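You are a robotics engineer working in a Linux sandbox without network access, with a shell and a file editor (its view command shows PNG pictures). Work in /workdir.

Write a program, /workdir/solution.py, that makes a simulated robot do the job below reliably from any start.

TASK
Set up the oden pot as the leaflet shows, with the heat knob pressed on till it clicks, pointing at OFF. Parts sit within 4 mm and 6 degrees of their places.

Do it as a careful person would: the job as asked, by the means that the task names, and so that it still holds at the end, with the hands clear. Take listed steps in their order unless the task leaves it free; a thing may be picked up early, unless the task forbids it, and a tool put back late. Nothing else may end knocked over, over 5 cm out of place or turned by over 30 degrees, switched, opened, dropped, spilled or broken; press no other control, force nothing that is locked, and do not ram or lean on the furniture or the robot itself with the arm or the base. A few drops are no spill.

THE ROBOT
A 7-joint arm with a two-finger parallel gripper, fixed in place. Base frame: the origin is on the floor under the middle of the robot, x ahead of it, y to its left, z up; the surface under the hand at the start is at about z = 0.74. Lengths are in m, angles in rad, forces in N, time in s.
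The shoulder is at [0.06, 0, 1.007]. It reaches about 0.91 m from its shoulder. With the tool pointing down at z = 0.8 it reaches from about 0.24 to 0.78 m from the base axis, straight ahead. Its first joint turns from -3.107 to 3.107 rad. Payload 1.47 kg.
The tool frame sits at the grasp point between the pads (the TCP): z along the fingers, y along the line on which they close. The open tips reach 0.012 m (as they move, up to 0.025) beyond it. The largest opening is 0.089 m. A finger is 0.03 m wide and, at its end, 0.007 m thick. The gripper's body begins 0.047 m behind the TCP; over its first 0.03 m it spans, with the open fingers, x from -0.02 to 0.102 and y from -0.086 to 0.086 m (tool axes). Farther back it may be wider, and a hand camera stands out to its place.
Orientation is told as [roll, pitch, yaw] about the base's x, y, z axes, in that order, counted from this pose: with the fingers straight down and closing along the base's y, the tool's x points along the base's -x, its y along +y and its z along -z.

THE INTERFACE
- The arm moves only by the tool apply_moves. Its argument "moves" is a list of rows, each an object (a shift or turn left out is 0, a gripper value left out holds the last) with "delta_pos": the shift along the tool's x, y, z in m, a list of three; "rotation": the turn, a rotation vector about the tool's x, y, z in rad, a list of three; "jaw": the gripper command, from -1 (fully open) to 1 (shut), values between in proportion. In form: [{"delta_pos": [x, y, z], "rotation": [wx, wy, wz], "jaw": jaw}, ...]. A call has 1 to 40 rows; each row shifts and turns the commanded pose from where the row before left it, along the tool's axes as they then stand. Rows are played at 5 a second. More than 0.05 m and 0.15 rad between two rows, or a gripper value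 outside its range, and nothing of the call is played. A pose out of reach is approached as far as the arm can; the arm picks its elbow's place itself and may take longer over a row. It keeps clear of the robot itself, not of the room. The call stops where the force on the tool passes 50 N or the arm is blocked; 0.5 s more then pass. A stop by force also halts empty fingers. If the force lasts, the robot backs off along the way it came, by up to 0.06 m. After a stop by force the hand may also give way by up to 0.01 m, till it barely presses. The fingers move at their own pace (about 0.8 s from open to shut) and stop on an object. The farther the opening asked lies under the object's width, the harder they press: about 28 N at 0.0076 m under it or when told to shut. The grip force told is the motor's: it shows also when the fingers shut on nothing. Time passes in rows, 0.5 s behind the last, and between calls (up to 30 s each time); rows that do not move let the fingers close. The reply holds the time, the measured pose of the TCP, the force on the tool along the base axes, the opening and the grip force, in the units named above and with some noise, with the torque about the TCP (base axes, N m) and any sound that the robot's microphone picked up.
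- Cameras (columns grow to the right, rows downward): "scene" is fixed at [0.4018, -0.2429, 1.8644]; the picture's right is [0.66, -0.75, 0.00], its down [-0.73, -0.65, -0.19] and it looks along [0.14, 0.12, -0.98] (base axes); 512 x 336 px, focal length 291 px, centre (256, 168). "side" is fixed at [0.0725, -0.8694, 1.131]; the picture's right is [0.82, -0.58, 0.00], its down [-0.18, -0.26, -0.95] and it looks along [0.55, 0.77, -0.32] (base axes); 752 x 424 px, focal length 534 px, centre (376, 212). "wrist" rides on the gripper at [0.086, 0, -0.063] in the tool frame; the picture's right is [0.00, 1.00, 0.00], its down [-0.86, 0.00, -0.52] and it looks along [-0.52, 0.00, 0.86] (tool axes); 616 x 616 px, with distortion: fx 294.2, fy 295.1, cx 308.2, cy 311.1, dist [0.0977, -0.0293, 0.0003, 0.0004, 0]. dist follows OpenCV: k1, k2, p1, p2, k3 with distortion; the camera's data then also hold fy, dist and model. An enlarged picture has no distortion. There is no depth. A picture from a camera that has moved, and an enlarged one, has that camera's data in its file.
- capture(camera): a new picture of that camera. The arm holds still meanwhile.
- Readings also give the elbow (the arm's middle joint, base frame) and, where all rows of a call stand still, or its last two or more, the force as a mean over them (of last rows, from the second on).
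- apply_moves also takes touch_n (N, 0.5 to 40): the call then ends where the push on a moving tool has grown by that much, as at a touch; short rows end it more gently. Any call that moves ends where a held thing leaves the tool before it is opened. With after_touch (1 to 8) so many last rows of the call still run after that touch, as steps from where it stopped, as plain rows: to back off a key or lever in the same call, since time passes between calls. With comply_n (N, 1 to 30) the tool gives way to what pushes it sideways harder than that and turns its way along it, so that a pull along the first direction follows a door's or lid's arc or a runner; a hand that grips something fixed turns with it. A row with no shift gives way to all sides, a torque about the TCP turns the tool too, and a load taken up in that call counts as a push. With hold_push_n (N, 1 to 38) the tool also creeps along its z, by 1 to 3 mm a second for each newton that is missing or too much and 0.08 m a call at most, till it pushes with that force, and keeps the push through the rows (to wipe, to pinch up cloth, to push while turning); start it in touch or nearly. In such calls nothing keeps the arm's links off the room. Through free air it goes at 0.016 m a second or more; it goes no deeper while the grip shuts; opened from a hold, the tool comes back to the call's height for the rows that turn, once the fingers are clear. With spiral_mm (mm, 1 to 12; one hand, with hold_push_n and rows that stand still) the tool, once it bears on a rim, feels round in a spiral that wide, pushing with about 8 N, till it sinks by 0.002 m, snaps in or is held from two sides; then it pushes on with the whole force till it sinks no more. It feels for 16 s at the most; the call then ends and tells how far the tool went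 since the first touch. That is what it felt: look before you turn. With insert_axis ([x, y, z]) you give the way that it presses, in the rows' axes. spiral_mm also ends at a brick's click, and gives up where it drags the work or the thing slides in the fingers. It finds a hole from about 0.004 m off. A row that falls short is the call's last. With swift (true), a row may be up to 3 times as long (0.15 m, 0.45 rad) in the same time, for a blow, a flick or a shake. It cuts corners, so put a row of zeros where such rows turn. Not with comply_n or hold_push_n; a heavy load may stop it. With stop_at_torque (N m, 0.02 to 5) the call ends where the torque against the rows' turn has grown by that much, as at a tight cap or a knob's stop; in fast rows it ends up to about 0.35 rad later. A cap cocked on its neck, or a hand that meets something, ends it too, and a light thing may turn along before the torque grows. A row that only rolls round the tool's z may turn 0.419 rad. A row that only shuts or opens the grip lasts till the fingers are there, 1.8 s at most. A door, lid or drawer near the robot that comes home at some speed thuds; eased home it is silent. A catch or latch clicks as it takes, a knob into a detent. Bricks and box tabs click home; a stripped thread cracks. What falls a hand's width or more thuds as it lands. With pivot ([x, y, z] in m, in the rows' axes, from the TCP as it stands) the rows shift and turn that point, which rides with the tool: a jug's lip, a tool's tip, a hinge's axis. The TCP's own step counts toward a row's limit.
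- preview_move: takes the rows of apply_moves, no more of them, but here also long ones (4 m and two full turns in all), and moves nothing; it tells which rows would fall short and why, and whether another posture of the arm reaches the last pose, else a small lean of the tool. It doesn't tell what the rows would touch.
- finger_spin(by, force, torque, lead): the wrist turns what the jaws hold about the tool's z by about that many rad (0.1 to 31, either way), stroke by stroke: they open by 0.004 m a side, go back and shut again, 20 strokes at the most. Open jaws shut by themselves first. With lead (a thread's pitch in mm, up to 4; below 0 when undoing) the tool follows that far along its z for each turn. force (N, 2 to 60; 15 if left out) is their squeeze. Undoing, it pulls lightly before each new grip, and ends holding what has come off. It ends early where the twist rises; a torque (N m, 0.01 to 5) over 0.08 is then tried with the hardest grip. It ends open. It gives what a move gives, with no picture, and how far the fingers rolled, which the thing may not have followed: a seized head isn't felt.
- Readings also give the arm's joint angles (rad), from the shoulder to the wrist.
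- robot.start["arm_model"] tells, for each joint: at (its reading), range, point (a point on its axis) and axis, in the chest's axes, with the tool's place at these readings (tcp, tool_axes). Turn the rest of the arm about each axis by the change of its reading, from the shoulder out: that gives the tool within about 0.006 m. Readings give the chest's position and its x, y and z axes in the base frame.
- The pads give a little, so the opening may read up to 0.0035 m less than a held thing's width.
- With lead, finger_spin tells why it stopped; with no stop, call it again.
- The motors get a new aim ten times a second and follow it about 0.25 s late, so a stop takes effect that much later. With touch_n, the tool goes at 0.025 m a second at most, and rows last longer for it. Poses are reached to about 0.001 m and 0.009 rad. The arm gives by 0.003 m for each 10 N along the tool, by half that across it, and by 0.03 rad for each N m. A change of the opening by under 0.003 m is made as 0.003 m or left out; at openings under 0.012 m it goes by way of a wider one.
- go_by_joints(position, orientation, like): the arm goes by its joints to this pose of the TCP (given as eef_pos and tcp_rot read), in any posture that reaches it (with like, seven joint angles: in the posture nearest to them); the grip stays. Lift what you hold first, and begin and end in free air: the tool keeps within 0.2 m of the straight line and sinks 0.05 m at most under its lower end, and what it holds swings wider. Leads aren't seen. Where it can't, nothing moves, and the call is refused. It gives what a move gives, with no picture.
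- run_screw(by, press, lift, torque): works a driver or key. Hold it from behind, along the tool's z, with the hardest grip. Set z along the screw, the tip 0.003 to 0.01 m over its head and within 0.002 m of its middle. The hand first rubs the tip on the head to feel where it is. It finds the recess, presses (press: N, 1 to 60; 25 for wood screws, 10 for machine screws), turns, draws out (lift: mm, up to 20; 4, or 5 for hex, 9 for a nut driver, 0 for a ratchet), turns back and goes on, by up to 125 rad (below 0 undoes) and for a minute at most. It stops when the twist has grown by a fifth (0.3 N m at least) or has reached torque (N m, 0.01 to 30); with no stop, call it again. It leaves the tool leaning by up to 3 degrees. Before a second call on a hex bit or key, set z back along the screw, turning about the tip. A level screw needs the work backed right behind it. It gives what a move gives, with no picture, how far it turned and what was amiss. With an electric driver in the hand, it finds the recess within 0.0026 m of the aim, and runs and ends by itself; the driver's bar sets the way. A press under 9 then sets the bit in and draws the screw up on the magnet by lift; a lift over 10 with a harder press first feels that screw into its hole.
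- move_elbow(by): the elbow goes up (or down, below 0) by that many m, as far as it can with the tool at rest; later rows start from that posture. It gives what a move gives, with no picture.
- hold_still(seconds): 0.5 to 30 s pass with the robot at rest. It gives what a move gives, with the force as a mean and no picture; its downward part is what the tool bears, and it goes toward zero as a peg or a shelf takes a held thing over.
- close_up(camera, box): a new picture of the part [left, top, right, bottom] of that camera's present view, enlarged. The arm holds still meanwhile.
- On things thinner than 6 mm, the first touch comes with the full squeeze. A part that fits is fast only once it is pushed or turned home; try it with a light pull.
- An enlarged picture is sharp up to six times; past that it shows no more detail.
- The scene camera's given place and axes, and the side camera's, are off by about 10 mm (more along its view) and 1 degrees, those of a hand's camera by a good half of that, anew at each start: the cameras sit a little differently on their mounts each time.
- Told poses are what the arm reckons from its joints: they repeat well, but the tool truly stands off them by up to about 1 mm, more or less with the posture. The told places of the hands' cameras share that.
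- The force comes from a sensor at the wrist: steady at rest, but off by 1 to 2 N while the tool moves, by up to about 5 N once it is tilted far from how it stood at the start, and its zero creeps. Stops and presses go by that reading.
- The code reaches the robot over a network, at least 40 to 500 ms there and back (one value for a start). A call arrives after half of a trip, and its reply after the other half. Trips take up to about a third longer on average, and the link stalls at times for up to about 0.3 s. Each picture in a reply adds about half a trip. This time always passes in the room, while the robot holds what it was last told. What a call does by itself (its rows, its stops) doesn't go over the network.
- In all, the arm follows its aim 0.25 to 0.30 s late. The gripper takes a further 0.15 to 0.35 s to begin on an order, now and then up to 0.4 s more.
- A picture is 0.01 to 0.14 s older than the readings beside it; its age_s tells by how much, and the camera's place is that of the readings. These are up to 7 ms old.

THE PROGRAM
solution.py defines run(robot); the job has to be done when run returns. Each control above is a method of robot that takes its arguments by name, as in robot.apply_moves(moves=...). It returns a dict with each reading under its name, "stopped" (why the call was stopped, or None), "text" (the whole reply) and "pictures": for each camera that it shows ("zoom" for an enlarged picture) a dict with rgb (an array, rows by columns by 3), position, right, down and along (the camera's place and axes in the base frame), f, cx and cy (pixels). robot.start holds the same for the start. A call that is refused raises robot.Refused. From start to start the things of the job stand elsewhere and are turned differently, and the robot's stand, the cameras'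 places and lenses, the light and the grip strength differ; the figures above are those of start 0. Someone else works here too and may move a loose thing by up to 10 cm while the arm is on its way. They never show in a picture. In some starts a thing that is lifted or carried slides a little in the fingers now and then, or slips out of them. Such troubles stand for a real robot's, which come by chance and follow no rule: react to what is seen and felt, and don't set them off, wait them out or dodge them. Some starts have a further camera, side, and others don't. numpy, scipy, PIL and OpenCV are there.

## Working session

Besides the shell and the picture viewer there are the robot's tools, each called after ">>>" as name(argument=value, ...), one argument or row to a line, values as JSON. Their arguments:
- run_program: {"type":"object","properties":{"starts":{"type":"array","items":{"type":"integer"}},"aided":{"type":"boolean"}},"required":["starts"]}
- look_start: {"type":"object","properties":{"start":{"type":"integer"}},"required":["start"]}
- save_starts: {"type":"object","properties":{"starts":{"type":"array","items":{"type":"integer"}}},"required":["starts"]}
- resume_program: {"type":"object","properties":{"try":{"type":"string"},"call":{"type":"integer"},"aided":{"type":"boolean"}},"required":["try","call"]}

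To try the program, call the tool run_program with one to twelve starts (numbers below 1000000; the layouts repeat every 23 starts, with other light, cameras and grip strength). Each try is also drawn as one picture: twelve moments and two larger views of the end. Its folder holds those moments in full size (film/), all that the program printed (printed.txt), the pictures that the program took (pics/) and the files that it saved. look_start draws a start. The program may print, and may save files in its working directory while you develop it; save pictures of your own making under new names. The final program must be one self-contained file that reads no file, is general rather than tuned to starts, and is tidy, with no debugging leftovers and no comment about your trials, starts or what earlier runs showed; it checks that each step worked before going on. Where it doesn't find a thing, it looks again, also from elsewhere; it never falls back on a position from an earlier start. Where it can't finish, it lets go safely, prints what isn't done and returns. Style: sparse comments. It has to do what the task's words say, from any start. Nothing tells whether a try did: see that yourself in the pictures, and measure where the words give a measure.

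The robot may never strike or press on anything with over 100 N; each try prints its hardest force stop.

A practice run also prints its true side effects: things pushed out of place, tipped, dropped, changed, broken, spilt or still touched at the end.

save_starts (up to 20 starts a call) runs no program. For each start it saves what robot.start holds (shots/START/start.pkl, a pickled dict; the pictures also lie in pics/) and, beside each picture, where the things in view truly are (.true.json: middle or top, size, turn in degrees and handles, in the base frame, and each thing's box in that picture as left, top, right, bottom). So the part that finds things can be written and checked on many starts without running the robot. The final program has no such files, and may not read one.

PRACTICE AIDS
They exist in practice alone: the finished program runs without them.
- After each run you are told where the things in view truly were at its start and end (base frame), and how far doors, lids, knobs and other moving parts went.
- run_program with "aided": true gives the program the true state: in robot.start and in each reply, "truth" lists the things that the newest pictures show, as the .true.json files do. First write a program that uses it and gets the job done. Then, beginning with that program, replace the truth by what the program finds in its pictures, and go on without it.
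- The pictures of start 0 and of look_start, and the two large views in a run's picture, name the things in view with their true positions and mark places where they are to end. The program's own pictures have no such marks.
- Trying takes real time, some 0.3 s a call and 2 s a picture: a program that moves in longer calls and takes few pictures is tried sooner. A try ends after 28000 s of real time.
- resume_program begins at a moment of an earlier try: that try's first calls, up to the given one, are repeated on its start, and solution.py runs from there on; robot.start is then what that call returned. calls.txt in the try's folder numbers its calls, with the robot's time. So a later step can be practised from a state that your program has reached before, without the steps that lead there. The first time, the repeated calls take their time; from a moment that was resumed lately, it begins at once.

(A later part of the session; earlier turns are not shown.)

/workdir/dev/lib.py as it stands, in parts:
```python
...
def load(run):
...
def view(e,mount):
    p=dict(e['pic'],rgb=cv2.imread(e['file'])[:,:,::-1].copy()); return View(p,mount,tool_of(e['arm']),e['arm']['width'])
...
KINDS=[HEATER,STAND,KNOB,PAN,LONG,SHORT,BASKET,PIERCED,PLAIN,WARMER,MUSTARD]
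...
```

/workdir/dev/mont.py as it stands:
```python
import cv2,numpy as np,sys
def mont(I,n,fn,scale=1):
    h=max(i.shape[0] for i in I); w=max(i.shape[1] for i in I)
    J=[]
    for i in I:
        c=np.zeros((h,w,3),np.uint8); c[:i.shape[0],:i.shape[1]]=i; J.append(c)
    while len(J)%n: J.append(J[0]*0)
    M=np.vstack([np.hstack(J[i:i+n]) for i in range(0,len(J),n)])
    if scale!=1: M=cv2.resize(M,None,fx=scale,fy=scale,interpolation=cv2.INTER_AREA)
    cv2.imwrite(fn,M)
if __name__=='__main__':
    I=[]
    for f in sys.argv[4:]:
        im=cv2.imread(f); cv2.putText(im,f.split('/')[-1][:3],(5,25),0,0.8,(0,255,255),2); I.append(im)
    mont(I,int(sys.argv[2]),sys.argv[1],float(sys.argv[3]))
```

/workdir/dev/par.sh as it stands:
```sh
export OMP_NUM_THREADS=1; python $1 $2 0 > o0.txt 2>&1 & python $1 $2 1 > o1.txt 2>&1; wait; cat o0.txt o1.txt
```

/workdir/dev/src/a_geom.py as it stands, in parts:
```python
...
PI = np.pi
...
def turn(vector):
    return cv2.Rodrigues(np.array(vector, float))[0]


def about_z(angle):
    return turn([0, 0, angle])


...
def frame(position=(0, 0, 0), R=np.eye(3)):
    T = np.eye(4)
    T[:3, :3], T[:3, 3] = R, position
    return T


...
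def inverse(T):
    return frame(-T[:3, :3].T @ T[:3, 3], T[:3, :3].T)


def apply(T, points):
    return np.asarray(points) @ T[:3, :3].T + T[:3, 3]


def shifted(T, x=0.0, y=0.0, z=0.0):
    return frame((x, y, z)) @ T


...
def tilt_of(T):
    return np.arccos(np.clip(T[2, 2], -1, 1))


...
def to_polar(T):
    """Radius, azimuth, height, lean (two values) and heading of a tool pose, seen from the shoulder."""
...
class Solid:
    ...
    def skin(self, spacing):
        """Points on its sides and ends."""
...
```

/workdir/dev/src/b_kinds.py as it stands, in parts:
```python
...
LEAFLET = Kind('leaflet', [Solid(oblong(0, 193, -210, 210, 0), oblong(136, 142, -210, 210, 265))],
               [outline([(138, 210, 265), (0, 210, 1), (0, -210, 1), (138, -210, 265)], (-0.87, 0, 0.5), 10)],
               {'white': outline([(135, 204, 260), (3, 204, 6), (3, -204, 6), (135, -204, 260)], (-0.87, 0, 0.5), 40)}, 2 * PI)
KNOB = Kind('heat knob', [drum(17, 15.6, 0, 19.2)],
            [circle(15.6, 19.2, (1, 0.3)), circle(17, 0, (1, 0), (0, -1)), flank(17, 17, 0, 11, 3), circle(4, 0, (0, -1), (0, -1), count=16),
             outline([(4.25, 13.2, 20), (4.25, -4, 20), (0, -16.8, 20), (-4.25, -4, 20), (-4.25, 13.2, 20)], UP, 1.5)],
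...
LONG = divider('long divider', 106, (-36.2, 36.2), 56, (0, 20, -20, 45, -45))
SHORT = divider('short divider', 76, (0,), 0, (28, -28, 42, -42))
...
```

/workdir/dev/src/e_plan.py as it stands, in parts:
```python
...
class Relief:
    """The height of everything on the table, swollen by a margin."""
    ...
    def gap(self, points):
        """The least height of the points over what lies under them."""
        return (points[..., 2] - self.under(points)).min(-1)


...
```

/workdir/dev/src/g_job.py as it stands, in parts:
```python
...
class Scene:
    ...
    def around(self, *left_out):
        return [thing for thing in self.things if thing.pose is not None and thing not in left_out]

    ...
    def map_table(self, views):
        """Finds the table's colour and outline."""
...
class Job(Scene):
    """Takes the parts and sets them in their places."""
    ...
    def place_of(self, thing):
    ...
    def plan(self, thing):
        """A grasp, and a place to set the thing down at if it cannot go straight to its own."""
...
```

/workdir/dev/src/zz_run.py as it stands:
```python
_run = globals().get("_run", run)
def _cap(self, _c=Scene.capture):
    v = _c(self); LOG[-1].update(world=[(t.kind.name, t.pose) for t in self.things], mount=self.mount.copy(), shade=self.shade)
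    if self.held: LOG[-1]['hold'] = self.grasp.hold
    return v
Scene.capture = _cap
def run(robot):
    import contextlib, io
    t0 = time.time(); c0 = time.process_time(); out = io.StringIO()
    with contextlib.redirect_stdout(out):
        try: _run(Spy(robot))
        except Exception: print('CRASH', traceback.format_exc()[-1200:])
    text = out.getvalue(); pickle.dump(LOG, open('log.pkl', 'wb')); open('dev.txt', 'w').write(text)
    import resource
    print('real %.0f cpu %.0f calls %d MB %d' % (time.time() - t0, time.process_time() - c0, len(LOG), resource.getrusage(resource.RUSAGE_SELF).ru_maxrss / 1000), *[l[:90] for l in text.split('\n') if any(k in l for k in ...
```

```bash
            place = self.nearest_place(thing, place)
            self.expect(self.arm.settle(self.over(thing, place)))
            if self.seat(thing, place):
                self.let_go()
                return True
        return False

    def put_aside(self, thing, place):
        self.travel(self.over(thing, place))
        self.check_hold(self.capture())
        self.expect(self.arm.settle(self.over(thing, place)))
        self.lower(place @ inverse(self.grasp.hold))
        self.let_go()

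    def lower(self, tool):
        """Lowers the held thing until something bears it; tells how far the tool then is above a pose."""
        arm, rest = self.arm, self.arm.feel()
        for _ in range(8):
            stopped = arm.line(shifted(tool, z=-0.004), pace=0.008, touch_n=3)
            self.expect(None)
            height = arm.pose[2, 3] - tool[2, 3]
            if not stopped or height < 0.0025:
                break
            self.expect(arm.line(shifted(arm.aim, z=-0.0015)))
            force = arm.feel() - rest
            note('lower h %.1f f %s' % (height / MM, force), self.held, None)
            if force[2] > 1.5:
                self.expect(arm.line(shifted(arm.aim, z=0.001)))
                break
        note('lowered h %.1f' % (height / MM), self.held, None)
        return height

    def seat(self, thing, place):
        """Lowers the held thing into a place. Where it catches on an edge, it feels round for the way in."""
        arm, tool = self.arm, place @ inverse(self.grasp.hold)
        slack = 0.012 if thing.kind in (PAN, LONG, SHORT, BASKET) else 0.0035
        for tries in range(3):
            if self.lower(tool) < slack:
                return True
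            if tries < 2:
                arm.play([arm.aim] * 5, hold_push_n=6, spiral_mm=4, insert_axis=(-arm.aim[2, :3]).tolist())
                note('spiral %s %s' % ((arm.pose[:3, 3] - tool[:3, 3]) / MM, arm.reply['text'][:260].replace('\n', ' ')), thing, None)
                self.expect(None)
                arm.aim, tool = frame(arm.pose[:3, 3], tool[:3, :3]), shifted(tool, *(arm.pose - tool)[:2, 3])
                self.expect(arm.line(shifted(arm.aim, z=0.001)))
        return False

    def let_go(self):
        arm = self.arm
        arm.set_opening(max(self.grasp.grip.opening * MM, arm.width))
        self.held = None
        if way_out(arm.aim) is not UP:
            arm.line(shifted(arm.aim, *(0.05 * way_out(arm.aim))), pace=0.012)
        self.withdraw()

    def withdraw(self):
        arm = self.arm
        gap = Relief(self.around(), 0.01).gap(apply(arm.aim, self.hand_points()))
        arm.line(arm.within_reach(shifted(arm.aim, z=max(0.0, 0.012 - gap))), pace=0.015)

    def free_hand(self):
        """Sets down what the hand holds, and lifts the hand clear."""
        try:
            if self.held:
                planner = Planner(self.arm, self.around(self.held) + self.fences)
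                for place in self.free_places(self.held, planner)(self.grasp):
                    self.put_aside(self.held, place)
        except Trouble as trouble:
            print(f'setting down: {trouble}')
        try:
            if self.held:
                self.lower(shifted(self.arm.aim, z=TABLE - self.arm.aim[2, 3]))
                self.let_go()
            self.withdraw()
        except Trouble as trouble:
            print(f'letting go: {trouble}')

    # ---- the knob

    def press_knob(self):
        """Presses the knob home with the shut fingertips, until it clicks."""
        arm = self.arm
        top = apply(self.place_of(self.knob), [0, 0, 0.0195])
        arm.set_opening(0)
        T = frame(top + [0, 0, tip_reach(0)], from_polar(to_polar(arm.aim) * [1, 1, 1, 0, 0, 1])[:3, :3])
        self.travel(shifted(T, z=0.02))
        rest, push = arm.feel(), np.zeros(3)
        arm.line(shifted(T, z=-0.004), pace=0.005, touch_n=4)
        while not self.clicked() and push[2] < 46 and arm.aim[2, 3] > T[2, 3] - 0.025:
            step = np.r_[np.clip(push[:2] * 1e-4, -0.002, 0.002), -np.clip((47 - push[2]) * 2.5e-4, 0.0007, 0.004)]
            if arm.play([shifted(arm.aim, *step)] * 3):
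                break
            push = np.array(arm.reply['force']) - rest
            note('press %s %s' % (push, (arm.pose[:3, 3] - T[:3, 3]) / MM), self.knob, None)
        arm.line(shifted(T, z=0.03), pace=0.008)

    def clicked(self):
        return any(word in sound for sound in self.arm.sounds for word in ('snap', 'click'))

    def turn_knob(self):
        """Turns the knob on its shaft until it points at OFF; tells whether it does."""
        knob = self.knob
        for _ in range(4):
            if abs(yaw_of(self.misfit(knob))) < 0.045:
                return True
            grasp, place, final = self.plan(knob)
            if not final:
                break
            self.take(knob, grasp)
            axis = frame(knob.pose[:3, 3])
            self.arm.line(axis @ frame(R=about_z(-yaw_of(self.misfit(knob)))) @ inverse(axis) @ self.arm.aim, stop_at_torque=0.3)
            self.let_go()
            if not self.sits(knob):
                break
        return False

    def fasten_knob(self):
        for _ in range(2):
            if self.turn_knob() and not self.clicked():
                self.press_knob()
                if not self.sits(self.knob):
                    return False
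        return self.clicked() and abs(yaw_of(self.misfit(self.knob))) < 0.07

    # ---- the steps

    def advance(self, thing):
        """Brings a part one step nearer to its place; tells whether it is there."""
        self.locate(thing)
        if np.linalg.norm(self.misfit(thing)[:3, 3]) > 0.004 or not self.in_place(thing, 0.003):
            grasp, place, final = self.plan(thing)
            if grasp is None:
                raise Stuck('the hand cannot take it where it lies')
            note('%s %s %s -> %s' % ('final' if final else 'fetch', np.array(grasp.grip, float), to_polar(grasp.tool), to_polar(place @ inverse(grasp.hold))), thing, None)
            self.pick(thing, grasp)
            self.arm.sounds.clear()
            if not final:
                self.put_aside(thing, place)
                return False
            if not self.put(thing, place):
                raise Trouble('it does not go in')
            if not self.sits(thing):
                return False
        return thing is not self.knob or self.fasten_knob()

    def install(self, thing):
        for _ in range(16):
            try:
                if self.advance(thing):
                    thing.placed = True
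                    return
            except Trouble as trouble:
                note(f'TROUBLE {trouble}', thing, None)
                self.free_hand()
        raise Stuck('it would not go into its place')


def run(robot):
    job = Job(robot)
    try:
        job.survey()
        for thing in job.parts:
            job.install(thing)
    except (Trouble, Stuck, robot.Refused) as reason:
        job.free_hand()
        print(f'not done ({reason}):', ', '.join(thing.kind.name for thing in job.parts if not thing.placed))
    job.capture()
E
python - <<'E'
def sub(f,a,b,n=1):
    s=open(f).read(); assert a in s,(f,a); open(f,'w').write(s.replace(a,b) if n==0 else s.replace(a,b,n))
sub('src/a_geom.py','''    """A step did not work out."""
''','''    """A step did not work out."""


class Stuck(Exception):
    """There is no way to go on."""
''')
sub('src/a_geom.py','''def upright(x''','''def straight(T):
    """Takes the rounding errors out of a frame."""
    return frame(T[:3, 3], turn(rotvec(T)))


def upright(x''')
sub('src/d_view.py',"return frame(pose[:3, 3], turn(rotvec(pose)))","return straight(pose)")
sub('src/f_find.py',"[frame(pose[:3, 3], turn(rotvec(pose))) for pose in","[straight(pose) for pose in")
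sub('src/z_aid.py',"if what in ('find',) else","if what.startswith('find') else")
E
sh build.sh; sed -n 1,25p src/b_kinds.py | head -5; tail -5 src/f_find.py
```

```text
# ---------------------------------------------------------------- the things (mm, from the middle of their foot)

# across: the closing line's angle, None on round things; floor: lowest height for the fingertips;
# slack: how far the closing line may be off, so that the thing turns into line; rough: a cost, on grips that
# only serve to set it down elsewhere; side: the roll about x after which this is a grip from above.
        return Match(0, 0, pose)
    for span in (0.1, 0.03, 0.01, 0.003):
        pose = adjust(pose, sights, pose, (pose, LEVEL), span, spreads)
    pose, quality = fit(HEATER, pose, enlarged, [], (pose, LEVEL), spans=(0.003, 0.002, 0.001, 0.001), mount_freedom=spreads)
    return Match(len(sights), quality, pose)
```

```bash
cd /workdir/dev; ls ../shots | head -30 | tr '\n' ' '; cat > t11.py <<'E'
from lib import *
import lib
lib.note=note=lambda *a:None
half=int(sys.argv[2]); KN={k.name:k for k in KINDS+[LEAFLET]}
def make(run):
    P=load(run); e=[e for e in P if 'world' in e and e['world'][1][1] is not None and e['world'][3][1] is not None][0]
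    r=types.SimpleNamespace(start=pickle.load(open(glob.glob('/workdir/shots/*/start.pkl')[0],'rb')))
    job=Job(r)
    for t,(n,p) in zip(job.things,e['world']): t.pose=p
    job.map_table([view(x,e['mount']) for x in P[:3]])
    return job
def lay(kind,xy,R,job,thing):
    T=frame((*xy,0),R)@inverse(kind.middle); pts=apply(T,np.vstack([s.skin(.004) for s in kind.solids]))
    return shifted(T,z=-Relief(job.around(thing),0).gap(pts))
def chain(job,thing,name):
    t0=time.time(); out=[]
    for k in range(4):
        g,place,final=job.plan(thing)
        if g is None: out.append('NONE'); break
        a,b=to_polar(g.tool),to_polar(place@inverse(g.hold))
        out.append('%s x%d f%d s%.0f c%.1f lean %.1f->%.1f t%.0f'%('FINAL' if final else 'fetch',g.grip.x,g.grip.floor,np.degrees(g.grip.side),g.cost,np.hypot(*a[3:5]),np.hypot(*b[3:5]),np.degrees(tilt_of(place))))
        if final: break
        thing.pose=place
    print(name,'|'.join(out),'%.0fs'%(time.time()-t0),flush=True)
for run in ['015_start2','015_start5','015_start9','015_start10'][half::2]:
    job=make(run); P=job.parts; print(run)
    k=job.knob; xy=k.pose[:2,3].copy()
    for nm,R in (('knob side',about_z(1)@turn([PI/2,0,0])),('knob side2',about_z(2.5)@turn([PI/2,0,0])),('knob inverted',turn([PI,0,0]))):
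        k.pose=lay(KNOB,xy,R,job,k); chain(job,k,nm)
    for t in P[:2]: t.pose=job.place_of(t); t.placed=True
    S=job.stand.pose; L=P[2]
    if sys.argv[1]!='round':
        L.pose=lay(LONG,(.5,.42),about_z(.4)@turn([PI/2,0,0]),job,L); chain(job,L,'long flat')
        L.pose=S@frame((0,.024,.041),turn([np.radians(47),0,0]))@inverse(LONG.middle); chain(job,L,'long lean47')
        L.pose=S@frame((0,.062,.017),turn([np.radians(-125),0,0]))@inverse(LONG.middle); chain(job,L,'long outward')
        L.pose=S@frame((0,.09,.0015),turn([np.radians(-90),0,0]))@inverse(LONG.middle); chain(job,L,'long flat outward')
        L.pose=job.place_of(L); L.placed=True
        A,B=P[3],P[4]
        B.pose=S@frame((0,-.036,.01),turn([.14,0,0]))
        A.pose=S@frame((0,-.033,.05),turn([np.radians(24),0,0]))@inverse(SHORT.middle); chain(job,A,'short lean24')
        A.pose=S@frame((0,-.02,.043),turn([np.radians(47),0,0]))@inverse(SHORT.middle); chain(job,A,'short lean47')
        A.pose=S@frame((0,.028,.0255),turn([np.radians(-90),0,0]))@inverse(SHORT.middle); chain(job,A,'short flat on stand')
        A.pose=lay(SHORT,(.45,.4),about_z(1.4)@turn([-PI/2,0,0]),job,A); chain(job,A,'short flat')
    for t in P[2:5]: t.pose=job.place_of(t); t.placed=True
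    for t in P[5:]:
        if t.kind.sides:
            xy=t.pose[:2,3].copy()
            for yaw in (0.3,2,4):
                t.pose=lay(t.kind,xy,about_z(yaw)@turn([PI/2,0,0]),job,t); chain(job,t,'%s side r%.2f'%(t.kind.name,np.hypot(*xy)))
        t.pose=job.place_of(t); t.placed=True
E
timeout 550 sh par.sh t11.py all
```

```text
0 1 10 11 12 13 14 15 16 17 18 19 2 20 21 22 3 4 5 6 7 8 9 015_start2
knob side NONE 0s
knob side2 NONE 1s
knob inverted NONE 2s
long flat fetch x20 f27 s-90 c2.3 lean 0.0->0.0 t90|FINAL x-45 f30 s0 c2.3 lean 1.6->0.0 t0 2s
long lean47 fetch x-96 f30 s0 c3.2 lean 0.8->0.2 t0|FINAL x0 f30 s0 c0.1 lean 0.0->0.0 t0 1s
long outward NONE 1s
long flat outward NONE 2s
short lean24 fetch x0 f49 s0 c2.1 lean 0.4->0.1 t0|FINAL x-42 f30 s0 c0.8 lean 0.0->0.0 t0 1s
short lean47 NONE 1s
short flat on stand fetch x0 f27 s90 c2.1 lean 0.0->0.0 t90|FINAL x-42 f30 s0 c2.4 lean 1.6->0.1 t0 2s
short flat fetch x0 f27 s90 c2.0 lean 0.0->0.0 t90|FINAL x-42 f30 s0 c2.4 lean 1.6->0.1 t0 1s
tofu basket side r0.68 fetch x0 f8 s0 c2.1 lean 0.4->1.2 t0|FINAL x0 f36 s0 c0.0 lean 0.0->0.0 t0 2s
tofu basket side r0.68 fetch x0 f8 s0 c2.1 lean 0.4->1.2 t0|FINAL x0 f36 s0 c0.0 lean 0.0->0.0 t0 2s
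tofu basket side r0.68 fetch x0 f8 s0 c2.3 lean 1.0->0.6 t0|FINAL x0 f36 s0 c0.0 lean 0.0->0.0 t0 3s
sake warmer side r0.61 fetch x0 f101 s0 c1.6 lean 0.3->1.3 t0|FINAL x0 f101 s0 c0.0 lean 0.0->0.0 t0 1s
sake warmer side r0.61 fetch x0 f101 s0 c1.6 lean 0.3->1.3 t0|FINAL x0 f101 s0 c0.0 lean 0.0->0.0 t0 0s
sake warmer side r0.61 fetch x0 f101 s0 c1.6 lean 0.1->1.5 t0|FINAL x0 f101 s0 c0.0 lean 0.0->0.0 t0 0s
mustard pot side r0.70 fetch x0 f15 s0 c1.6 lean 0.4->1.2 t0|FINAL x0 f15 s0 c0.0 lean 0.0->0.0 t0 1s
mustard pot side r0.70 fetch x0 f15 s0 c1.6 lean 0.3->1.3 t0|FINAL x0 f15 s0 c0.0 lean 0.0->0.0 t0 1s
mustard pot side r0.70 fetch x0 f15 s0 c1.6 lean 0.9->0.7 t0|FINAL x0 f15 s0 c0.0 lean 0.0->0.0 t0 1s
015_start9
knob side fetch x0 f4 s0 c1.6 lean 0.5->1.1 t0|FINAL x0 f4 s0 c0.0 lean 0.0->0.0 t0 0s
knob side2 fetch x0 f4 s0 c1.7 lean 1.0->0.6 t0|FINAL x0 f4 s0 c0.0 lean 0.0->0.0 t0 1s
knob inverted NONE 2s
long flat fetch x0 f27 s-90 c2.0 lean 0.0->0.0 t90|FINAL x-45 f30 s0 c2.9 lean 1.6->0.1 t0 2s
long lean47 fetch x-96 f30 s0 c3.0 lean 0.8->0.0 t0|FINAL x0 f30 s0 c0.0 lean 0.0->0.0 t0 1s
long outward NONE 1s
long flat outward NONE 2s
short lean24 fetch x0 f49 s0 c2.0 lean 0.4->0.1 t0|FINAL x-42 f30 s0 c0.7 lean 0.0->0.0 t0 1s
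short lean47 NONE 1s
short flat on stand fetch x0 f27 s90 c2.1 lean 0.0->0.0 t90|FINAL x42 f30 s0 c2.6 lean 1.6->0.3 t0 1s
short flat fetch x0 f27 s90 c2.0 lean 0.0->0.0 t90|FINAL x42 f30 s0 c2.3 lean 1.6->0.0 t0 1s
tofu basket side r0.88 NONE 1s
tofu basket side r0.88 NONE 1s
tofu basket side r0.88 fetch x0 f8 s0 c2.1 lean 1.0->0.6 t0|FINAL x0 f36 s0 c0.0 lean 0.0->0.0 t0 2s
sake warmer side r0.67 fetch x0 f101 s0 c1.6 lean 0.7->0.9 t0|FINAL x0 f101 s0 c0.0 lean 0.0->0.0 t0 1s
sake warmer side r0.67 fetch x0 f101 s0 c1.6 lean 0.0->1.6 t0|FINAL x0 f101 s0 c0.0 lean 0.0->0.0 t0 0s
sake warmer side r0.67 NONE 0s
mustard pot side r0.85 NONE 0s
mustard pot side r0.85 NONE 0s
mustard pot side r0.85 NONE 0s
015_start5
knob side NONE 0s
knob side2 fetch x0 f4 s0 c1.7 lean 0.5->1.1 t0|FINAL x0 f4 s0 c0.0 lean 0.0->0.0 t0 1s
knob inverted NONE 1s
long flat fetch x0 f27 s-90 c2.0 lean 0.0->0.0 t90|FINAL x-45 f30 s0 c2.3 lean 1.6->0.0 t0 2s
long lean47 fetch x-96 f30 s0 c3.3 lean 0.8->0.2 t0|FINAL x0 f30 s0 c0.0 lean 0.0->0.0 t0 1s
long outward NONE 1s
long flat outward NONE 2s
short lean24 fetch x0 f49 s0 c2.0 lean 0.4->0.1 t0|FINAL x-28 f30 s0 c0.6 lean 0.0->0.0 t0 1s
short lean47 NONE 1s
short flat on stand fetch x0 f27 s90 c2.1 lean 0.0->0.0 t90|FINAL x42 f30 s0 c2.7 lean 1.6->0.4 t0 1s
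short flat fetch x0 f27 s90 c2.0 lean 0.0->0.0 t90|FINAL x42 f30 s0 c2.4 lean 1.6->0.1 t0 1s
tofu basket side r0.91 NONE 1s
tofu basket side r0.91 NONE 1s
tofu basket side r0.91 fetch x0 f8 s0 c2.3 lean 1.0->0.6 t0|FINAL x0 f36 s0 c0.0 lean 0.0->0.0 t0 1s
sake warmer side r0.74 fetch x0 f101 s0 c1.7 lean 0.0->1.6 t0|FINAL x0 f101 s0 c0.0 lean 0.0->0.0 t0 0s
sake warmer side r0.74 fetch x0 f101 s0 c2.1 lean 0.0->1.6 t0|FINAL x0 f101 s0 c0.0 lean 0.0->0.0 t0 0s
sake warmer side r0.74 NONE 0s
mustard pot side r0.86 NONE 0s
mustard pot side r0.86 NONE 0s
mustard pot side r0.86 NONE 0s
015_start10
knob side NONE 0s
knob side2 NONE 1s
knob inverted NONE 2s
long flat fetch x0 f27 s-90 c2.0 lean 0.0->0.0 t90|FINAL x45 f30 s0 c2.6 lean 1.6->0.3 t0 2s
long lean47 fetch x-96 f30 s0 c3.1 lean 0.8->0.1 t0|FINAL x0 f30 s0 c0.0 lean 0.0->0.0 t0 1s
long outward NONE 1s
long flat outward NONE 2s
short lean24 fetch x0 f49 s0 c2.1 lean 0.4->0.1 t0|FINAL x-42 f30 s0 c0.8 lean 0.0->0.0 t0 1s
short lean47 NONE 1s
short flat on stand fetch x0 f27 s90 c2.1 lean 0.0->0.0 t90|FINAL x-42 f30 s0 c2.4 lean 1.6->0.1 t0 1s
short flat fetch x0 f27 s90 c2.0 lean 0.0->0.0 t90|FINAL x42 f30 s0 c2.3 lean 1.6->0.0 t0 1s
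tofu basket side r0.65 fetch x0 f8 s0 c2.1 lean 0.3->1.3 t0|FINAL x0 f36 s0 c0.0 lean 0.0->0.0 t0 1s
tofu basket side r0.65 fetch x0 f8 s0 c2.2 lean 0.7->0.9 t0|FINAL x0 f36 s0 c0.0 lean 0.0->0.0 t0 3s
tofu basket side r0.65 fetch x0 f8 s0 c2.2 lean 1.0->0.6 t0|FINAL x0 f36 s0 c0.0 lean 0.0->0.0 t0 3s
sake warmer side r0.75 fetch x0 f101 s0 c1.6 lean 0.1->1.5 t0|FINAL x0 f101 s0 c0.0 lean 0.0->0.0 t0 0s
sake warmer side r0.75 NONE 0s
sake warmer side r0.75 fetch x0 f101 s0 c1.6 lean 0.1->1.5 t0|FINAL x0 f101 s0 c0.0 lean 0.0->0.0 t0 0s
mustard pot side r0.73 NONE 0s
mustard pot side r0.73 NONE 1s
mustard pot side r0.73 NONE 1s
```

```bash
cd /workdir/dev && ls -la . src && wc -l src/* && cat build.sh && cat src/a_geom.py src/b_kinds.py
```

```text
.:
total 3740
drwxr-xr-x 4 agent agent    4096 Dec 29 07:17 .
drwxr-xr-x 7 agent agent    4096 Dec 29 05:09 ..
-rw-r--r-- 1 agent agent    1639 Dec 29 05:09 base0.py
-rw-r--r-- 1 agent agent    3333 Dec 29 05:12 base1.py
-rw-r--r-- 1 agent agent     218 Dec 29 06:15 build.sh
-rw-r--r-- 1 agent agent     220 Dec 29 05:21 cal14.pkl
-rw-r--r-- 1 agent agent     647 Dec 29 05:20 cal2_14.pkl
-rw-r--r-- 1 agent agent     613 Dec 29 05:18 cal_005_start21.pkl
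-rw-r--r-- 1 agent agent     613 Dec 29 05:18 cal_006_start14.pkl
-rw-r--r-- 1 agent agent     942 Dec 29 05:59 cals.pkl
-rw-r--r-- 1 agent agent 1825754 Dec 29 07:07 i0.pkl
-rw-r--r-- 1 agent agent 1825754 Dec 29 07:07 i1.pkl
-rw-r--r-- 1 agent agent    2484 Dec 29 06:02 lib.py
-rw-r--r-- 1 agent agent    5197 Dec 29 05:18 m.py
-rw-r--r-- 1 agent agent     769 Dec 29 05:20 m2.py
-rw-r--r-- 1 agent agent     524 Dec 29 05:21 m3.py
-rw-r--r-- 1 agent agent    1945 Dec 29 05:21 m4.py
-rw-r--r-- 1 agent agent    1591 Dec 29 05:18 m_heater.py
-rw-r--r-- 1 agent agent    3397 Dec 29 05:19 m_parts.py
-rw-r--r-- 1 agent agent     656 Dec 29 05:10 mont.py
-rw-r--r-- 1 agent agent    2785 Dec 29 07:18 o0.txt
-rw-r--r-- 1 agent agent    2428 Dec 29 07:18 o1.txt
-rw-r--r-- 1 agent agent     111 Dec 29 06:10 par.sh
-rw-r--r-- 1 agent agent    1813 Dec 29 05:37 plantest.py
drwxr-xr-x 2 agent agent    4096 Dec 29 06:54 src
drwxr-xr-x 2 agent agent    4096 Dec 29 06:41 src_014
-rw-r--r-- 1 agent agent    1002 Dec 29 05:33 t1.py
-rw-r--r-- 1 agent agent    1482 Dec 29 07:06 t10.py
-rw-r--r-- 1 agent agent    3090 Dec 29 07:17 t11.py
-rw-r--r-- 1 agent agent     829 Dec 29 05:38 t2.py
-rw-r--r-- 1 agent agent     863 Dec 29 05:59 t3.py
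-rw-r--r-- 1 agent agent     132 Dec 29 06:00 t4.py
-rw-r--r-- 1 agent agent    2265 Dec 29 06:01 t5.py
-rw-r--r-- 1 agent agent     269 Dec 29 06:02 t6.py
-rw-r--r-- 1 agent agent    2200 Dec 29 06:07 t7.py
-rw-r--r-- 1 agent agent    2967 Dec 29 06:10 t8.py
-rw-r--r-- 1 agent agent    1989 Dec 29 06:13 t9.py
-rw-r--r-- 1 agent agent     545 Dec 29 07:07 tt.py
-rw-r--r-- 1 agent agent   11261 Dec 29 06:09 world0.pkl
-rw-r--r-- 1 agent agent    9067 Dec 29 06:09 world1.pkl

src:
total 120
drwxr-xr-x 2 agent agent  4096 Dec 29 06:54 .
drwxr-xr-x 4 agent agent  4096 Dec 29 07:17 ..
-rw-r--r-- 1 agent agent  7396 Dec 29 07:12 a_geom.py
-rw-r--r-- 1 agent agent  9441 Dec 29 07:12 b_kinds.py
-rw-r--r-- 1 agent agent  6942 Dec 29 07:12 c_arm.py
-rw-r--r-- 1 agent agent  6855 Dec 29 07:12 d_view.py
-rw-r--r-- 1 agent agent  6601 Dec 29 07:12 e_plan.py
-rw-r--r-- 1 agent agent 12906 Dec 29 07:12 f_find.py
-rw-r--r-- 1 agent agent 34580 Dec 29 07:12 g_job.py
-rw-r--r-- 1 agent agent  2294 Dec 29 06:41 x_drops.py
-rw-r--r-- 1 agent agent  2299 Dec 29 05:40 y_truth.py
-rw-r--r-- 1 agent agent  2633 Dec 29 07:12 z_aid.py
-rw-r--r-- 1 agent agent   929 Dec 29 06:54 zz_run.py
  215 src/a_geom.py
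  128 src/b_kinds.py
  142 src/c_arm.py
  127 src/d_view.py
  126 src/e_plan.py
  227 src/f_find.py
  664 src/g_job.py
   41 src/x_drops.py
   38 src/y_truth.py
   46 src/z_aid.py
   15 src/zz_run.py
 1769 total
cd /workdir/dev/src && cat [a-g]_*.py z_aid.py $1 zz_run.py > /workdir/solution.py && python -c "import ast;ast.parse(open('/workdir/solution.py').read())" && python -m pyflakes /workdir/solution.py 2>/dev/null | head
"""Sets up the oden pot in the leaflet's order, measuring everything with the hand camera."""
from collections import namedtuple
from itertools import product

import cv2
import numpy as np
from scipy.optimize import least_squares
from scipy.spatial import ConvexHull
from scipy.spatial.transform import Rotation

MM = 1e-3
PI = np.pi
TABLE = 0.74
SHOULDER = np.array([0.06, 0.0])
DOWN = np.diag([1.0, -1.0, -1.0])
RANDOM = np.random.default_rng(0)


class Trouble(Exception):
    """A step did not work out."""


class Stuck(Exception):
    """There is no way to go on."""


# ---------------------------------------------------------------- geometry

def turn(vector):
    return cv2.Rodrigues(np.array(vector, float))[0]


def about_z(angle):
    return turn([0, 0, angle])


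def rotvec(R):
    return Rotation.from_matrix(R[:3, :3]).as_rotvec()


def frame(position=(0, 0, 0), R=np.eye(3)):
    T = np.eye(4)
    T[:3, :3], T[:3, 3] = R, position
    return T


def straight(T):
    """Takes the rounding errors out of a frame."""
    return frame(T[:3, 3], turn(rotvec(T)))


def upright(x, y, z, yaw=0.0):
    return frame((x, y, z), about_z(yaw))


def inverse(T):
    return frame(-T[:3, :3].T @ T[:3, 3], T[:3, :3].T)


def apply(T, points):
    return np.asarray(points) @ T[:3, :3].T + T[:3, 3]


def shifted(T, x=0.0, y=0.0, z=0.0):
    return frame((x, y, z)) @ T


def yaw_of(T):
    return np.arctan2(T[1, 0] - T[0, 1], T[0, 0] + T[1, 1])


def tilt_of(T):
    return np.arccos(np.clip(T[2, 2], -1, 1))


def wrap(angle, period=2 * PI):
    return (angle + period / 2) % period - period / 2


def unit(vectors):
    return vectors / (np.linalg.norm(vectors, axis=-1, keepdims=True) + 1e-12)


def to_polar(T):
    """Radius, azimuth, height, lean (two values) and heading of a tool pose, seen from the shoulder."""
    x, y = T[:2, 3] - SHOULDER
    azimuth = np.arctan2(y, x)
    R = about_z(-azimuth) @ T[:3, :3]
    lean = unit(np.cross([0, 0, -1.0], R[:, 2])) * np.arccos(np.clip(-R[2, 2], -1, 1))
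    flat = turn(-lean) @ R
    return np.array([np.hypot(x, y), azimuth, T[2, 3], lean[0], lean[1], np.arctan2(flat[1, 0], flat[0, 0])])


def from_polar(state):
    radius, azimuth, height, lean_x, lean_y, heading = state
    x, y = SHOULDER + radius * np.array([np.cos(azimuth), np.sin(azimuth)])
    return frame((x, y, height), about_z(azimuth) @ turn([lean_x, lean_y, 0]) @ about_z(heading) @ DOWN)


def oblong(x0, x1, y0, y1, z):
    return np.array([[x0, y0, z], [x1, y0, z], [x1, y1, z], [x0, y1, z]]) * MM


def ring(radius, z, x=0.0, y=0.0, count=16):
    a = (np.arange(count) + 0.5) * 2 * PI / count
    return np.c_[x + radius * np.cos(a), y + radius * np.sin(a), np.full(count, z)] * MM


def along(a, b, spacing):
    return np.linspace(a, b, int(np.linalg.norm(b - a) / spacing) + 2)


class Solid:
    """A convex body between two outlines."""

    def __init__(self, first, second):
        self.first, self.second = first, second
        self.corners = np.vstack([first, second])
        self.planes = np.unique(ConvexHull(self.corners).equations.round(6), axis=0)

    def skin(self, spacing):
        """Points on its sides and ends."""
        rims = []
        for outline in (self.first, self.second):
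            centre = outline.mean(0)
            for share in np.linspace(0, 1, int(np.abs(outline - centre).max() / spacing) + 2)[1:-1]:
                rims.append(centre + share * (outline - centre))
        for share in np.linspace(0, 1, int(np.abs(self.second - self.first).max() / spacing) + 2):
            rims.append(self.first + share * (self.second - self.first))
        return np.vstack([along(a, b, spacing)[1:] for rim in rims for a, b in zip(rim, np.roll(rim, 1, 0))])

    def hides(self, eye, points, margin):
        """Which points are behind it, seen from the eye; a margin above zero swells it."""
        normals, offsets = self.planes[:, :3], self.planes[:, 3] - margin
        here, there = points @ normals.T + offsets, normals @ eye + offsets
        cross = here / np.where(here == there, 1e-12, here - there)
        enter = np.where(here > 0, np.where(there > 0, 2, cross), 0).max(1)
        leave = np.where((here <= 0) & (there > 0), cross, 1).min(1)
        return enter < leave

    def distances(self, eye, rays):
        """How far along each ray it lies; infinite where the ray misses it."""
        planes = self.planes.astype(np.float32)
        rates = planes[:, :3] @ rays.T
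        cross = -(planes[:, :3] @ eye + planes[:, 3])[:, None] / np.where(rates == 0, 1e-9, rates)
        enter, leave = np.where(rates < 0, cross, 0).max(0), np.where(rates >= 0, cross, np.inf).min(0)
        return np.where(enter < leave, enter, np.inf)


def box(x0, x1, y0, y1, z0, z1):
    return Solid(oblong(x0, x1, y0, y1, z0), oblong(x0, x1, y0, y1, z1))


def drum(r0, r1, z0, z1, x=0.0, y=0.0):
    return Solid(ring(r0, z0, x, y), ring(r1, z1, x, y))


def tray(x, y, wall, floor, top):
    return [box(-x, x, -y, y, 0, floor), box(-x, x, -y, wall - y, 0, top), box(-x, x, y - wall, y, 0, top),
            box(-x, wall - x, -y, y, 0, top), box(x - wall, x, -y, y, 0, top)]


# An edge point is a row: place, direction, the normals of its two faces, and 1 if it only shows as a contour.

UP = np.array([0, 0, 1.0])


def stroke(a, b, first, second, spacing=5.0, contour=0):
    a, b = np.array(a, float), np.array(b, float)
    count = max(2, int(np.linalg.norm(b - a) / spacing))
    points = a + (b - a) * np.linspace(0, 1, count + 2)[1:-1, None]
    return np.c_[points * MM, np.tile(np.r_[unit(b - a), first, second, contour], (count, 1))]


def outline(corners, normal, spacing=5.0):
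    return np.vstack([stroke(a, b, normal, normal, spacing) for a, b in zip(corners, np.roll(corners, -1, 0))])


def brim(x0, x1, y0, y1, z, up=1, out=1, spacing=5.0):
    """The four edges between a level face and the walls that face out or in."""
    corners = oblong(x0, x1, y0, y1, z) / MM
    return np.vstack([stroke(a, b, up * UP, out * unit(np.cross(b - a, UP)), spacing)
                      for a, b in zip(corners, np.roll(corners, -1, 0))])


def posts(x, y, z0, z1, spacing=5.0):
    return np.vstack([stroke((i * x, j * y, z0), (i * x, j * y, z1), (i, 0, 0), (0, j, 0), spacing)
                      for i, j in product((1, -1), repeat=2)])


def circle(radius, z, first=(0, 1), second=(0, 1), x=0.0, y=0.0, count=36):
    """The faces' normals are given as outward and upward parts."""
    out = ring(1 / MM, 0, count=count)
    return np.c_[ring(radius, z, x, y, count), np.cross(UP, out), first[0] * out + first[1] * UP,
                 second[0] * out + second[1] * UP, np.zeros(count)]


def flank(r0, r1, z0, z1, spacing=5.0):
    out = ring(1 / MM, 0, count=32)
    normals = np.roll(out, 1, 0) + out + 2 * (r0 - r1) / (z1 - z0) * UP
    return np.vstack([stroke(r0 * o + z0 * UP, r1 * o + z1 * UP, a, b, spacing, 1)
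                      for o, a, b in zip(out, normals, np.roll(normals, -1, 0))])


def dots(places, z):
    """Points that show from all sides."""
    return np.array([[x * MM, y * MM, z * MM, 1, 0, 0, *UP, *-UP, 0] for x, y in places])


def facing(edges, eyes):
    """Which edge points are turned to each eye."""
    first, second = [eyes @ n.T > (n * edges[:, :3]).sum(1) for n in (edges[:, 6:9], edges[:, 9:12])]
    return np.where(edges[:, 12] > 0, first != second, first | second)


# ---------------------------------------------------------------- the things (mm, from the middle of their foot)

# across: the closing line's angle, None on round things; floor: lowest height for the fingertips;
# slack: how far the closing line may be off, so that the thing turns into line; rough: a cost, on grips that
# only serve to set it down elsewhere; side: the roll about x after which this is a grip from above.
Grip = namedtuple('Grip', 'x y across floor width opening slack rough side', defaults=(0.0, 0.0, 0.0))


# Bounds on warmth, greenness and brightness, counted from the table's colour.
COLOURS = {'table': ((-1, -1, -9), (0.1, 1, 9)), 'grey': ((0.22, -0.04, -9), (0.52, 0.04, 9)),
           'white': ((0.22, -0.04, 0.15), (0.52, 0.04, 9)), 'dark': ((0.2, -0.04, -9), (0.5, 0.06, -0.15)),
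           'wood': ((0.58, 0.025, -9), (1.2, 0.16, 9)), 'brown': ((0.55, -0.2, -9), (1.3, -0.02, 0.3)),
           'cool': ((-1, -1, -9), (0.5, 1, 9)), 'warm': ((0.35, -0.03, -9), (1.2, 0.16, 9)),
           'copper': ((1.0, -1, -9), (9, 0.02, -0.1)), 'yellow': ((0.4, 0.05, -9), (1.5, 1, 9))}


class Kind:
    """period: the turn after which it looks the same; sides: the quarter turns by which it can topple."""

    def __init__(self, name, solids, edges, paint, period, grips=(), details=(), sides=0):
        self.name, self.solids, self.period, self.grips, self.sides = name, solids, period, grips, sides
        self.round = any(grip.across is None for grip in grips)
        self.edges = np.vstack([*edges, *details])
        self.sketch = np.random.default_rng(0).permutation(np.vstack(edges))[:200]
        self.paint = np.vstack([np.zeros((0, 13))] + list(paint.values()))
        self.tints = np.array([list(COLOURS).index(colour) for colour, spots in paint.items() for _ in spots], int)
        self.skin = np.vstack([solid.skin(0.012) for solid in solids])
        self.height = self.skin[:, 2].max()
        self.radius = np.linalg.norm(self.skin[:, :2], axis=1).max()
        self.middle = frame((0, 0, self.height / 2))

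    def rolled(self, angle):
        """A turn about the line through its middle along x."""
        return self.middle @ frame(R=turn([angle, 0, 0])) @ inverse(self.middle)


def divider(name, half, slots, mouth, spots):
    """The slots run from the middle height to the edge at the height of the mouth."""
    edges, holes = [posts(half, 1.5, 0, 56), brim(-half, half, -1.5, 1.5, 56 - mouth, up=np.sign(28 - mouth))], []
    for left, right in zip([-half] + [x + 4.3 for x in slots], [x - 4.3 for x in slots] + [half]):
        edges.append(brim(left, right, -1.5, 1.5, mouth, up=np.sign(mouth - 28)))
    for side, x, end in product((1, -1), slots, (1, -1)):
        edges.append(stroke((x + 2.2 * end, 1.5 * side, 28), (x + 2.2 * end, 1.5 * side, 5 + 0.82 * mouth), (0, side, 0), (0, side, 0), 3))
    for side, column, z in product((1, -1), range(-8, 9), (32.1, 43.4)):
        x = 12.05 * column
        if abs(x) < half - 8 and min(abs(x - slot) for slot in slots) > 6:
            holes += [np.r_[(x + 2 * i) * MM, 1.5 * side * MM, (z + 2 * j) * MM, j, 0, i, 0, side, 0, 0, side, 0, 0]
                      for i, j in ((1, 0), (-1, 0), (0, 1), (0, -1))]
    grips = [Grip(x, 0, PI / 2, 30, 3, 18) for x in spots]
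    grips += [Grip(x, 0, PI / 2, floor, 3, 18, 0, floor / 20 - 1, side)
              for x, floor, side in product((0, 42, -42, half - 24, 24 - half, half - 10, 10 - half), (30, 41, 49), (0, PI))]
    grips += [Grip(x, 0, PI / 2, 27.7, 56, 68, 0, 2, side) for x, side in product((0, 20, -20, 45, -45), (PI / 2, -PI / 2))]
    return Kind(name, [box(-half, half, -1.5, 1.5, 0, 56)], edges, {}, PI, grips, details=holes, sides=2)


def lid(name, period, pierced):
    grips = [Grip(x, 0, PI / 2, 17, 12, 35) for x in (0, 15, -15)]
    grips += [Grip(x, 0, PI / 2, 17, 12, 70, 0.9, 0.5) for x in (0, 25, -25)]
    edges = [brim(-55, 55, -83, 83, 14), brim(-55, 55, -83, 83, 5.3, up=-1), brim(-45.5, 45.5, -5.5, 5.5, 35.5)]
    board, middle = dots(product((-49, 20, 49), (-76, -40, 0, 40, 76)), 12), dots(ring(9 / MM, 0, -16.3 / MM, 39.3 / MM, 5)[:, :2], 10)
    if pierced:
        edges.append(circle(27, 14, x=-16.3, y=39.3, count=60))
    paint = {'wood': board, 'cool': middle} if pierced else {'wood': np.vstack([board, middle, middle * np.r_[-1, -1, np.ones(11)]])}
    return Kind(name, [box(-55, 55, -83, 83, 5.3, 14), box(-46, 46, -6, 6, 14, 36), box(-45, 45, -70, 70, 0, 5.3)],
                edges, paint, period, grips)


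HEATER = Kind('oden heater',
              [box(-156, 156, -95, 95, 0, 24), box(-156, 156, -95, -83, 0, 70), box(-156, 156, 83, 95, 0, 70),
               box(-156, -144, -95, 95, 0, 70), box(82, 156, -95, 95, 0, 70), drum(3, 3, 70, 82, 119, -45),
               drum(25, 25, 70, 80, 119, 42)],
              [outline(oblong(84.2, 154.2, -80, -10, 70.3) / MM, UP, 3), circle(66, 24.7, x=-31, count=80), circle(19.8, 24.7, x=-31),
               brim(-155, 155, -94.4, 94.4, 70, spacing=8), circle(25, 80, x=119, y=42)],
              {'brown': dots([*product((-150, -75, 0, 75, 150), (-89, 89)), (-150, -30), (-150, 30), (95, 3), (145, 3)], 70),
               'white': dots(product((100, 138), (-64, -45, -26)), 70), 'grey': circle(42, 24.7, x=-31, count=8)}, 2 * PI)
STAND = Kind('divider stand', [box(-65, 65, -50, 50, 0, 24)],
             [brim(-65, 65, -50, 50, 24), brim(-65, 65, -50, 50, 0, up=-1), posts(65, 50, 0, 24)],
             {'wood': dots(product((-56, -20, 20, 56), (-44, -18, 18, 44)), 22)}, PI)
LEAFLET = Kind('leaflet', [Solid(oblong(0, 193, -210, 210, 0), oblong(136, 142, -210, 210, 265))],
               [outline([(138, 210, 265), (0, 210, 1), (0, -210, 1), (138, -210, 265)], (-0.87, 0, 0.5), 10)],
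               {'white': outline([(135, 204, 260), (3, 204, 6), (3, -204, 6), (135, -204, 260)], (-0.87, 0, 0.5), 40)}, 2 * PI)
KNOB = Kind('heat knob', [drum(17, 15.6, 0, 19.2)],
            [circle(15.6, 19.2, (1, 0.3)), circle(17, 0, (1, 0), (0, -1)), flank(17, 17, 0, 11, 3), circle(4, 0, (0, -1), (0, -1), count=16),
             outline([(4.25, 13.2, 20), (4.25, -4, 20), (0, -16.8, 20), (-4.25, -4, 20), (-4.25, 13.2, 20)], UP, 1.5)],
            {'dark': dots(product((-10, 10), (-6, 0, 6)), 15), 'white': stroke((0, -10, 20), (0, 14, 20), UP, UP, 7)},
            2 * PI, [Grip(0, 0, None, 4, 34, 55), Grip(0, 0, None, 3, 34, 55, 0, 0.5, PI)], sides=2)
PAN = Kind('inner pan', tray(110, 80, 2.8, 3.5, 70),
           [brim(-110, 110, -80, 80, 70), brim(-107.2, 107.2, -77.2, 77.2, 70, out=-1), posts(110, 80, 0, 70, 8),
            brim(-110, 110, -80, 80, 0, up=-1, spacing=12), brim(-107.2, 107.2, -77.2, 77.2, 3.5, up=0, out=-1, spacing=12)],
           {'grey': dots(product((-100, -35, 35, 100), (-70, 0, 70)), 66)}, PI, [Grip(0, y, PI / 2, 48, 3, 25) for y in (78.6, -78.6)])
LONG = divider('long divider', 106, (-36.2, 36.2), 56, (0, 20, -20, 45, -45))
SHORT = divider('short divider', 76, (0,), 0, (28, -28, 42, -42))
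SLOTS = ((LONG, 36), (SHORT, 0), (SHORT, -36))
RACK = Kind('loaded stand', STAND.solids + [box(-kind.radius / MM, kind.radius / MM, y - 1.5, y + 1.5, 10, 66) for kind, y in SLOTS],
            [brim(-kind.radius / MM, kind.radius / MM, y - 1.5, y + 1.5, 66) for kind, y in SLOTS] + [STAND.edges[::2]],
            {'warm': dots(product((-45, 0, 45), (-44, -18, 18)), 24)}, 2 * PI)
BASKET = Kind('tofu basket', tray(28, 28, 2, 3, 33) + [box(-25.3, 25.3, -2, 2, 0, 57)],
              [brim(-28, 28, -28, 28, 33, spacing=3), brim(-25.3, 25.3, -2, 2, 57, spacing=3), brim(-27, 27, -27, 27, 0, up=-1),
               posts(27, 27, 0, 32), posts(25.3, 2, 35, 57)],
              {'copper': np.vstack([dots(product((-20, 20), repeat=2), z) for z in (6, 25)] + [dots([(-18, 0), (0, 0), (18, 0)], 48)])}, PI,
              [Grip(0, 0, PI / 2, 36, 4, 22), Grip(0, 0, PI / 2, 36, 4, 45, 0.6, 0.5),
               Grip(0, 0, 0, 8, 56, 84, 0.3, 0.5), Grip(0, 0, PI / 2, 8, 56, 84, 0.3, 0.5)], sides=1)
PIERCED = lid('pierced lid', 2 * PI, True)
PLAIN = lid('plain lid', PI, False)
WARMER = Kind('sake warmer', [drum(24.7, 24.7, 0, 125)],
              [circle(24.5, 125, (1, 0)), circle(21.5, 125), circle(24.9, 118, (1, 0), (1, 0)), circle(24.9, 100, (1, 0), (1, 0)),
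               circle(24.5, 0, (1, 0), (0, -1)), flank(24.5, 24.5, 0, 125, 8)],
              {'yellow': circle(24.9, 109, (1, 0), (1, 0), count=16), 'dark': circle(12, 125, count=6)}, 0, [Grip(0, 0, None, 101, 49, 68)], sides=1)
MUSTARD = Kind('mustard pot', [drum(19, 23.2, 0, 14), drum(23.2, 23.2, 14, 40), drum(21, 18, 40, 46), drum(5, 6, 46, 55)],
               [circle(6, 55, (1, 0), count=16), circle(18.1, 45.9, (1, 1)), circle(20.7, 42.3, (1, 1), (1, 1)),
                circle(23.2, 40, (1, 0), (1, 1)), circle(19, 0, (1, 0), (0, -1)), flank(23.2, 23.2, 16, 40)],
               {'yellow': circle(23.2, 26, (1, 0), (1, 0), count=16), 'brown': circle(12, 46, count=8)}, 0,
               [Grip(0, 0, None, 15, 46, 66)], sides=1)

FENCE = Kind('room beside the table', [box(0, 300, -600, 600, 0, 500)], [posts(1, 1, 0, 1)], {}, PI)


class Thing:
    """pose is None while it is not known; last is where it was then seen or lost."""

    def __init__(self, kind, pose=None):
        self.kind, self.pose, self.last, self.placed, self.failed_holds = kind, pose, None, False, []

    def lose(self):
        self.pose, self.last, self.placed = None, self.last if self.pose is None else self.pose, False
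```

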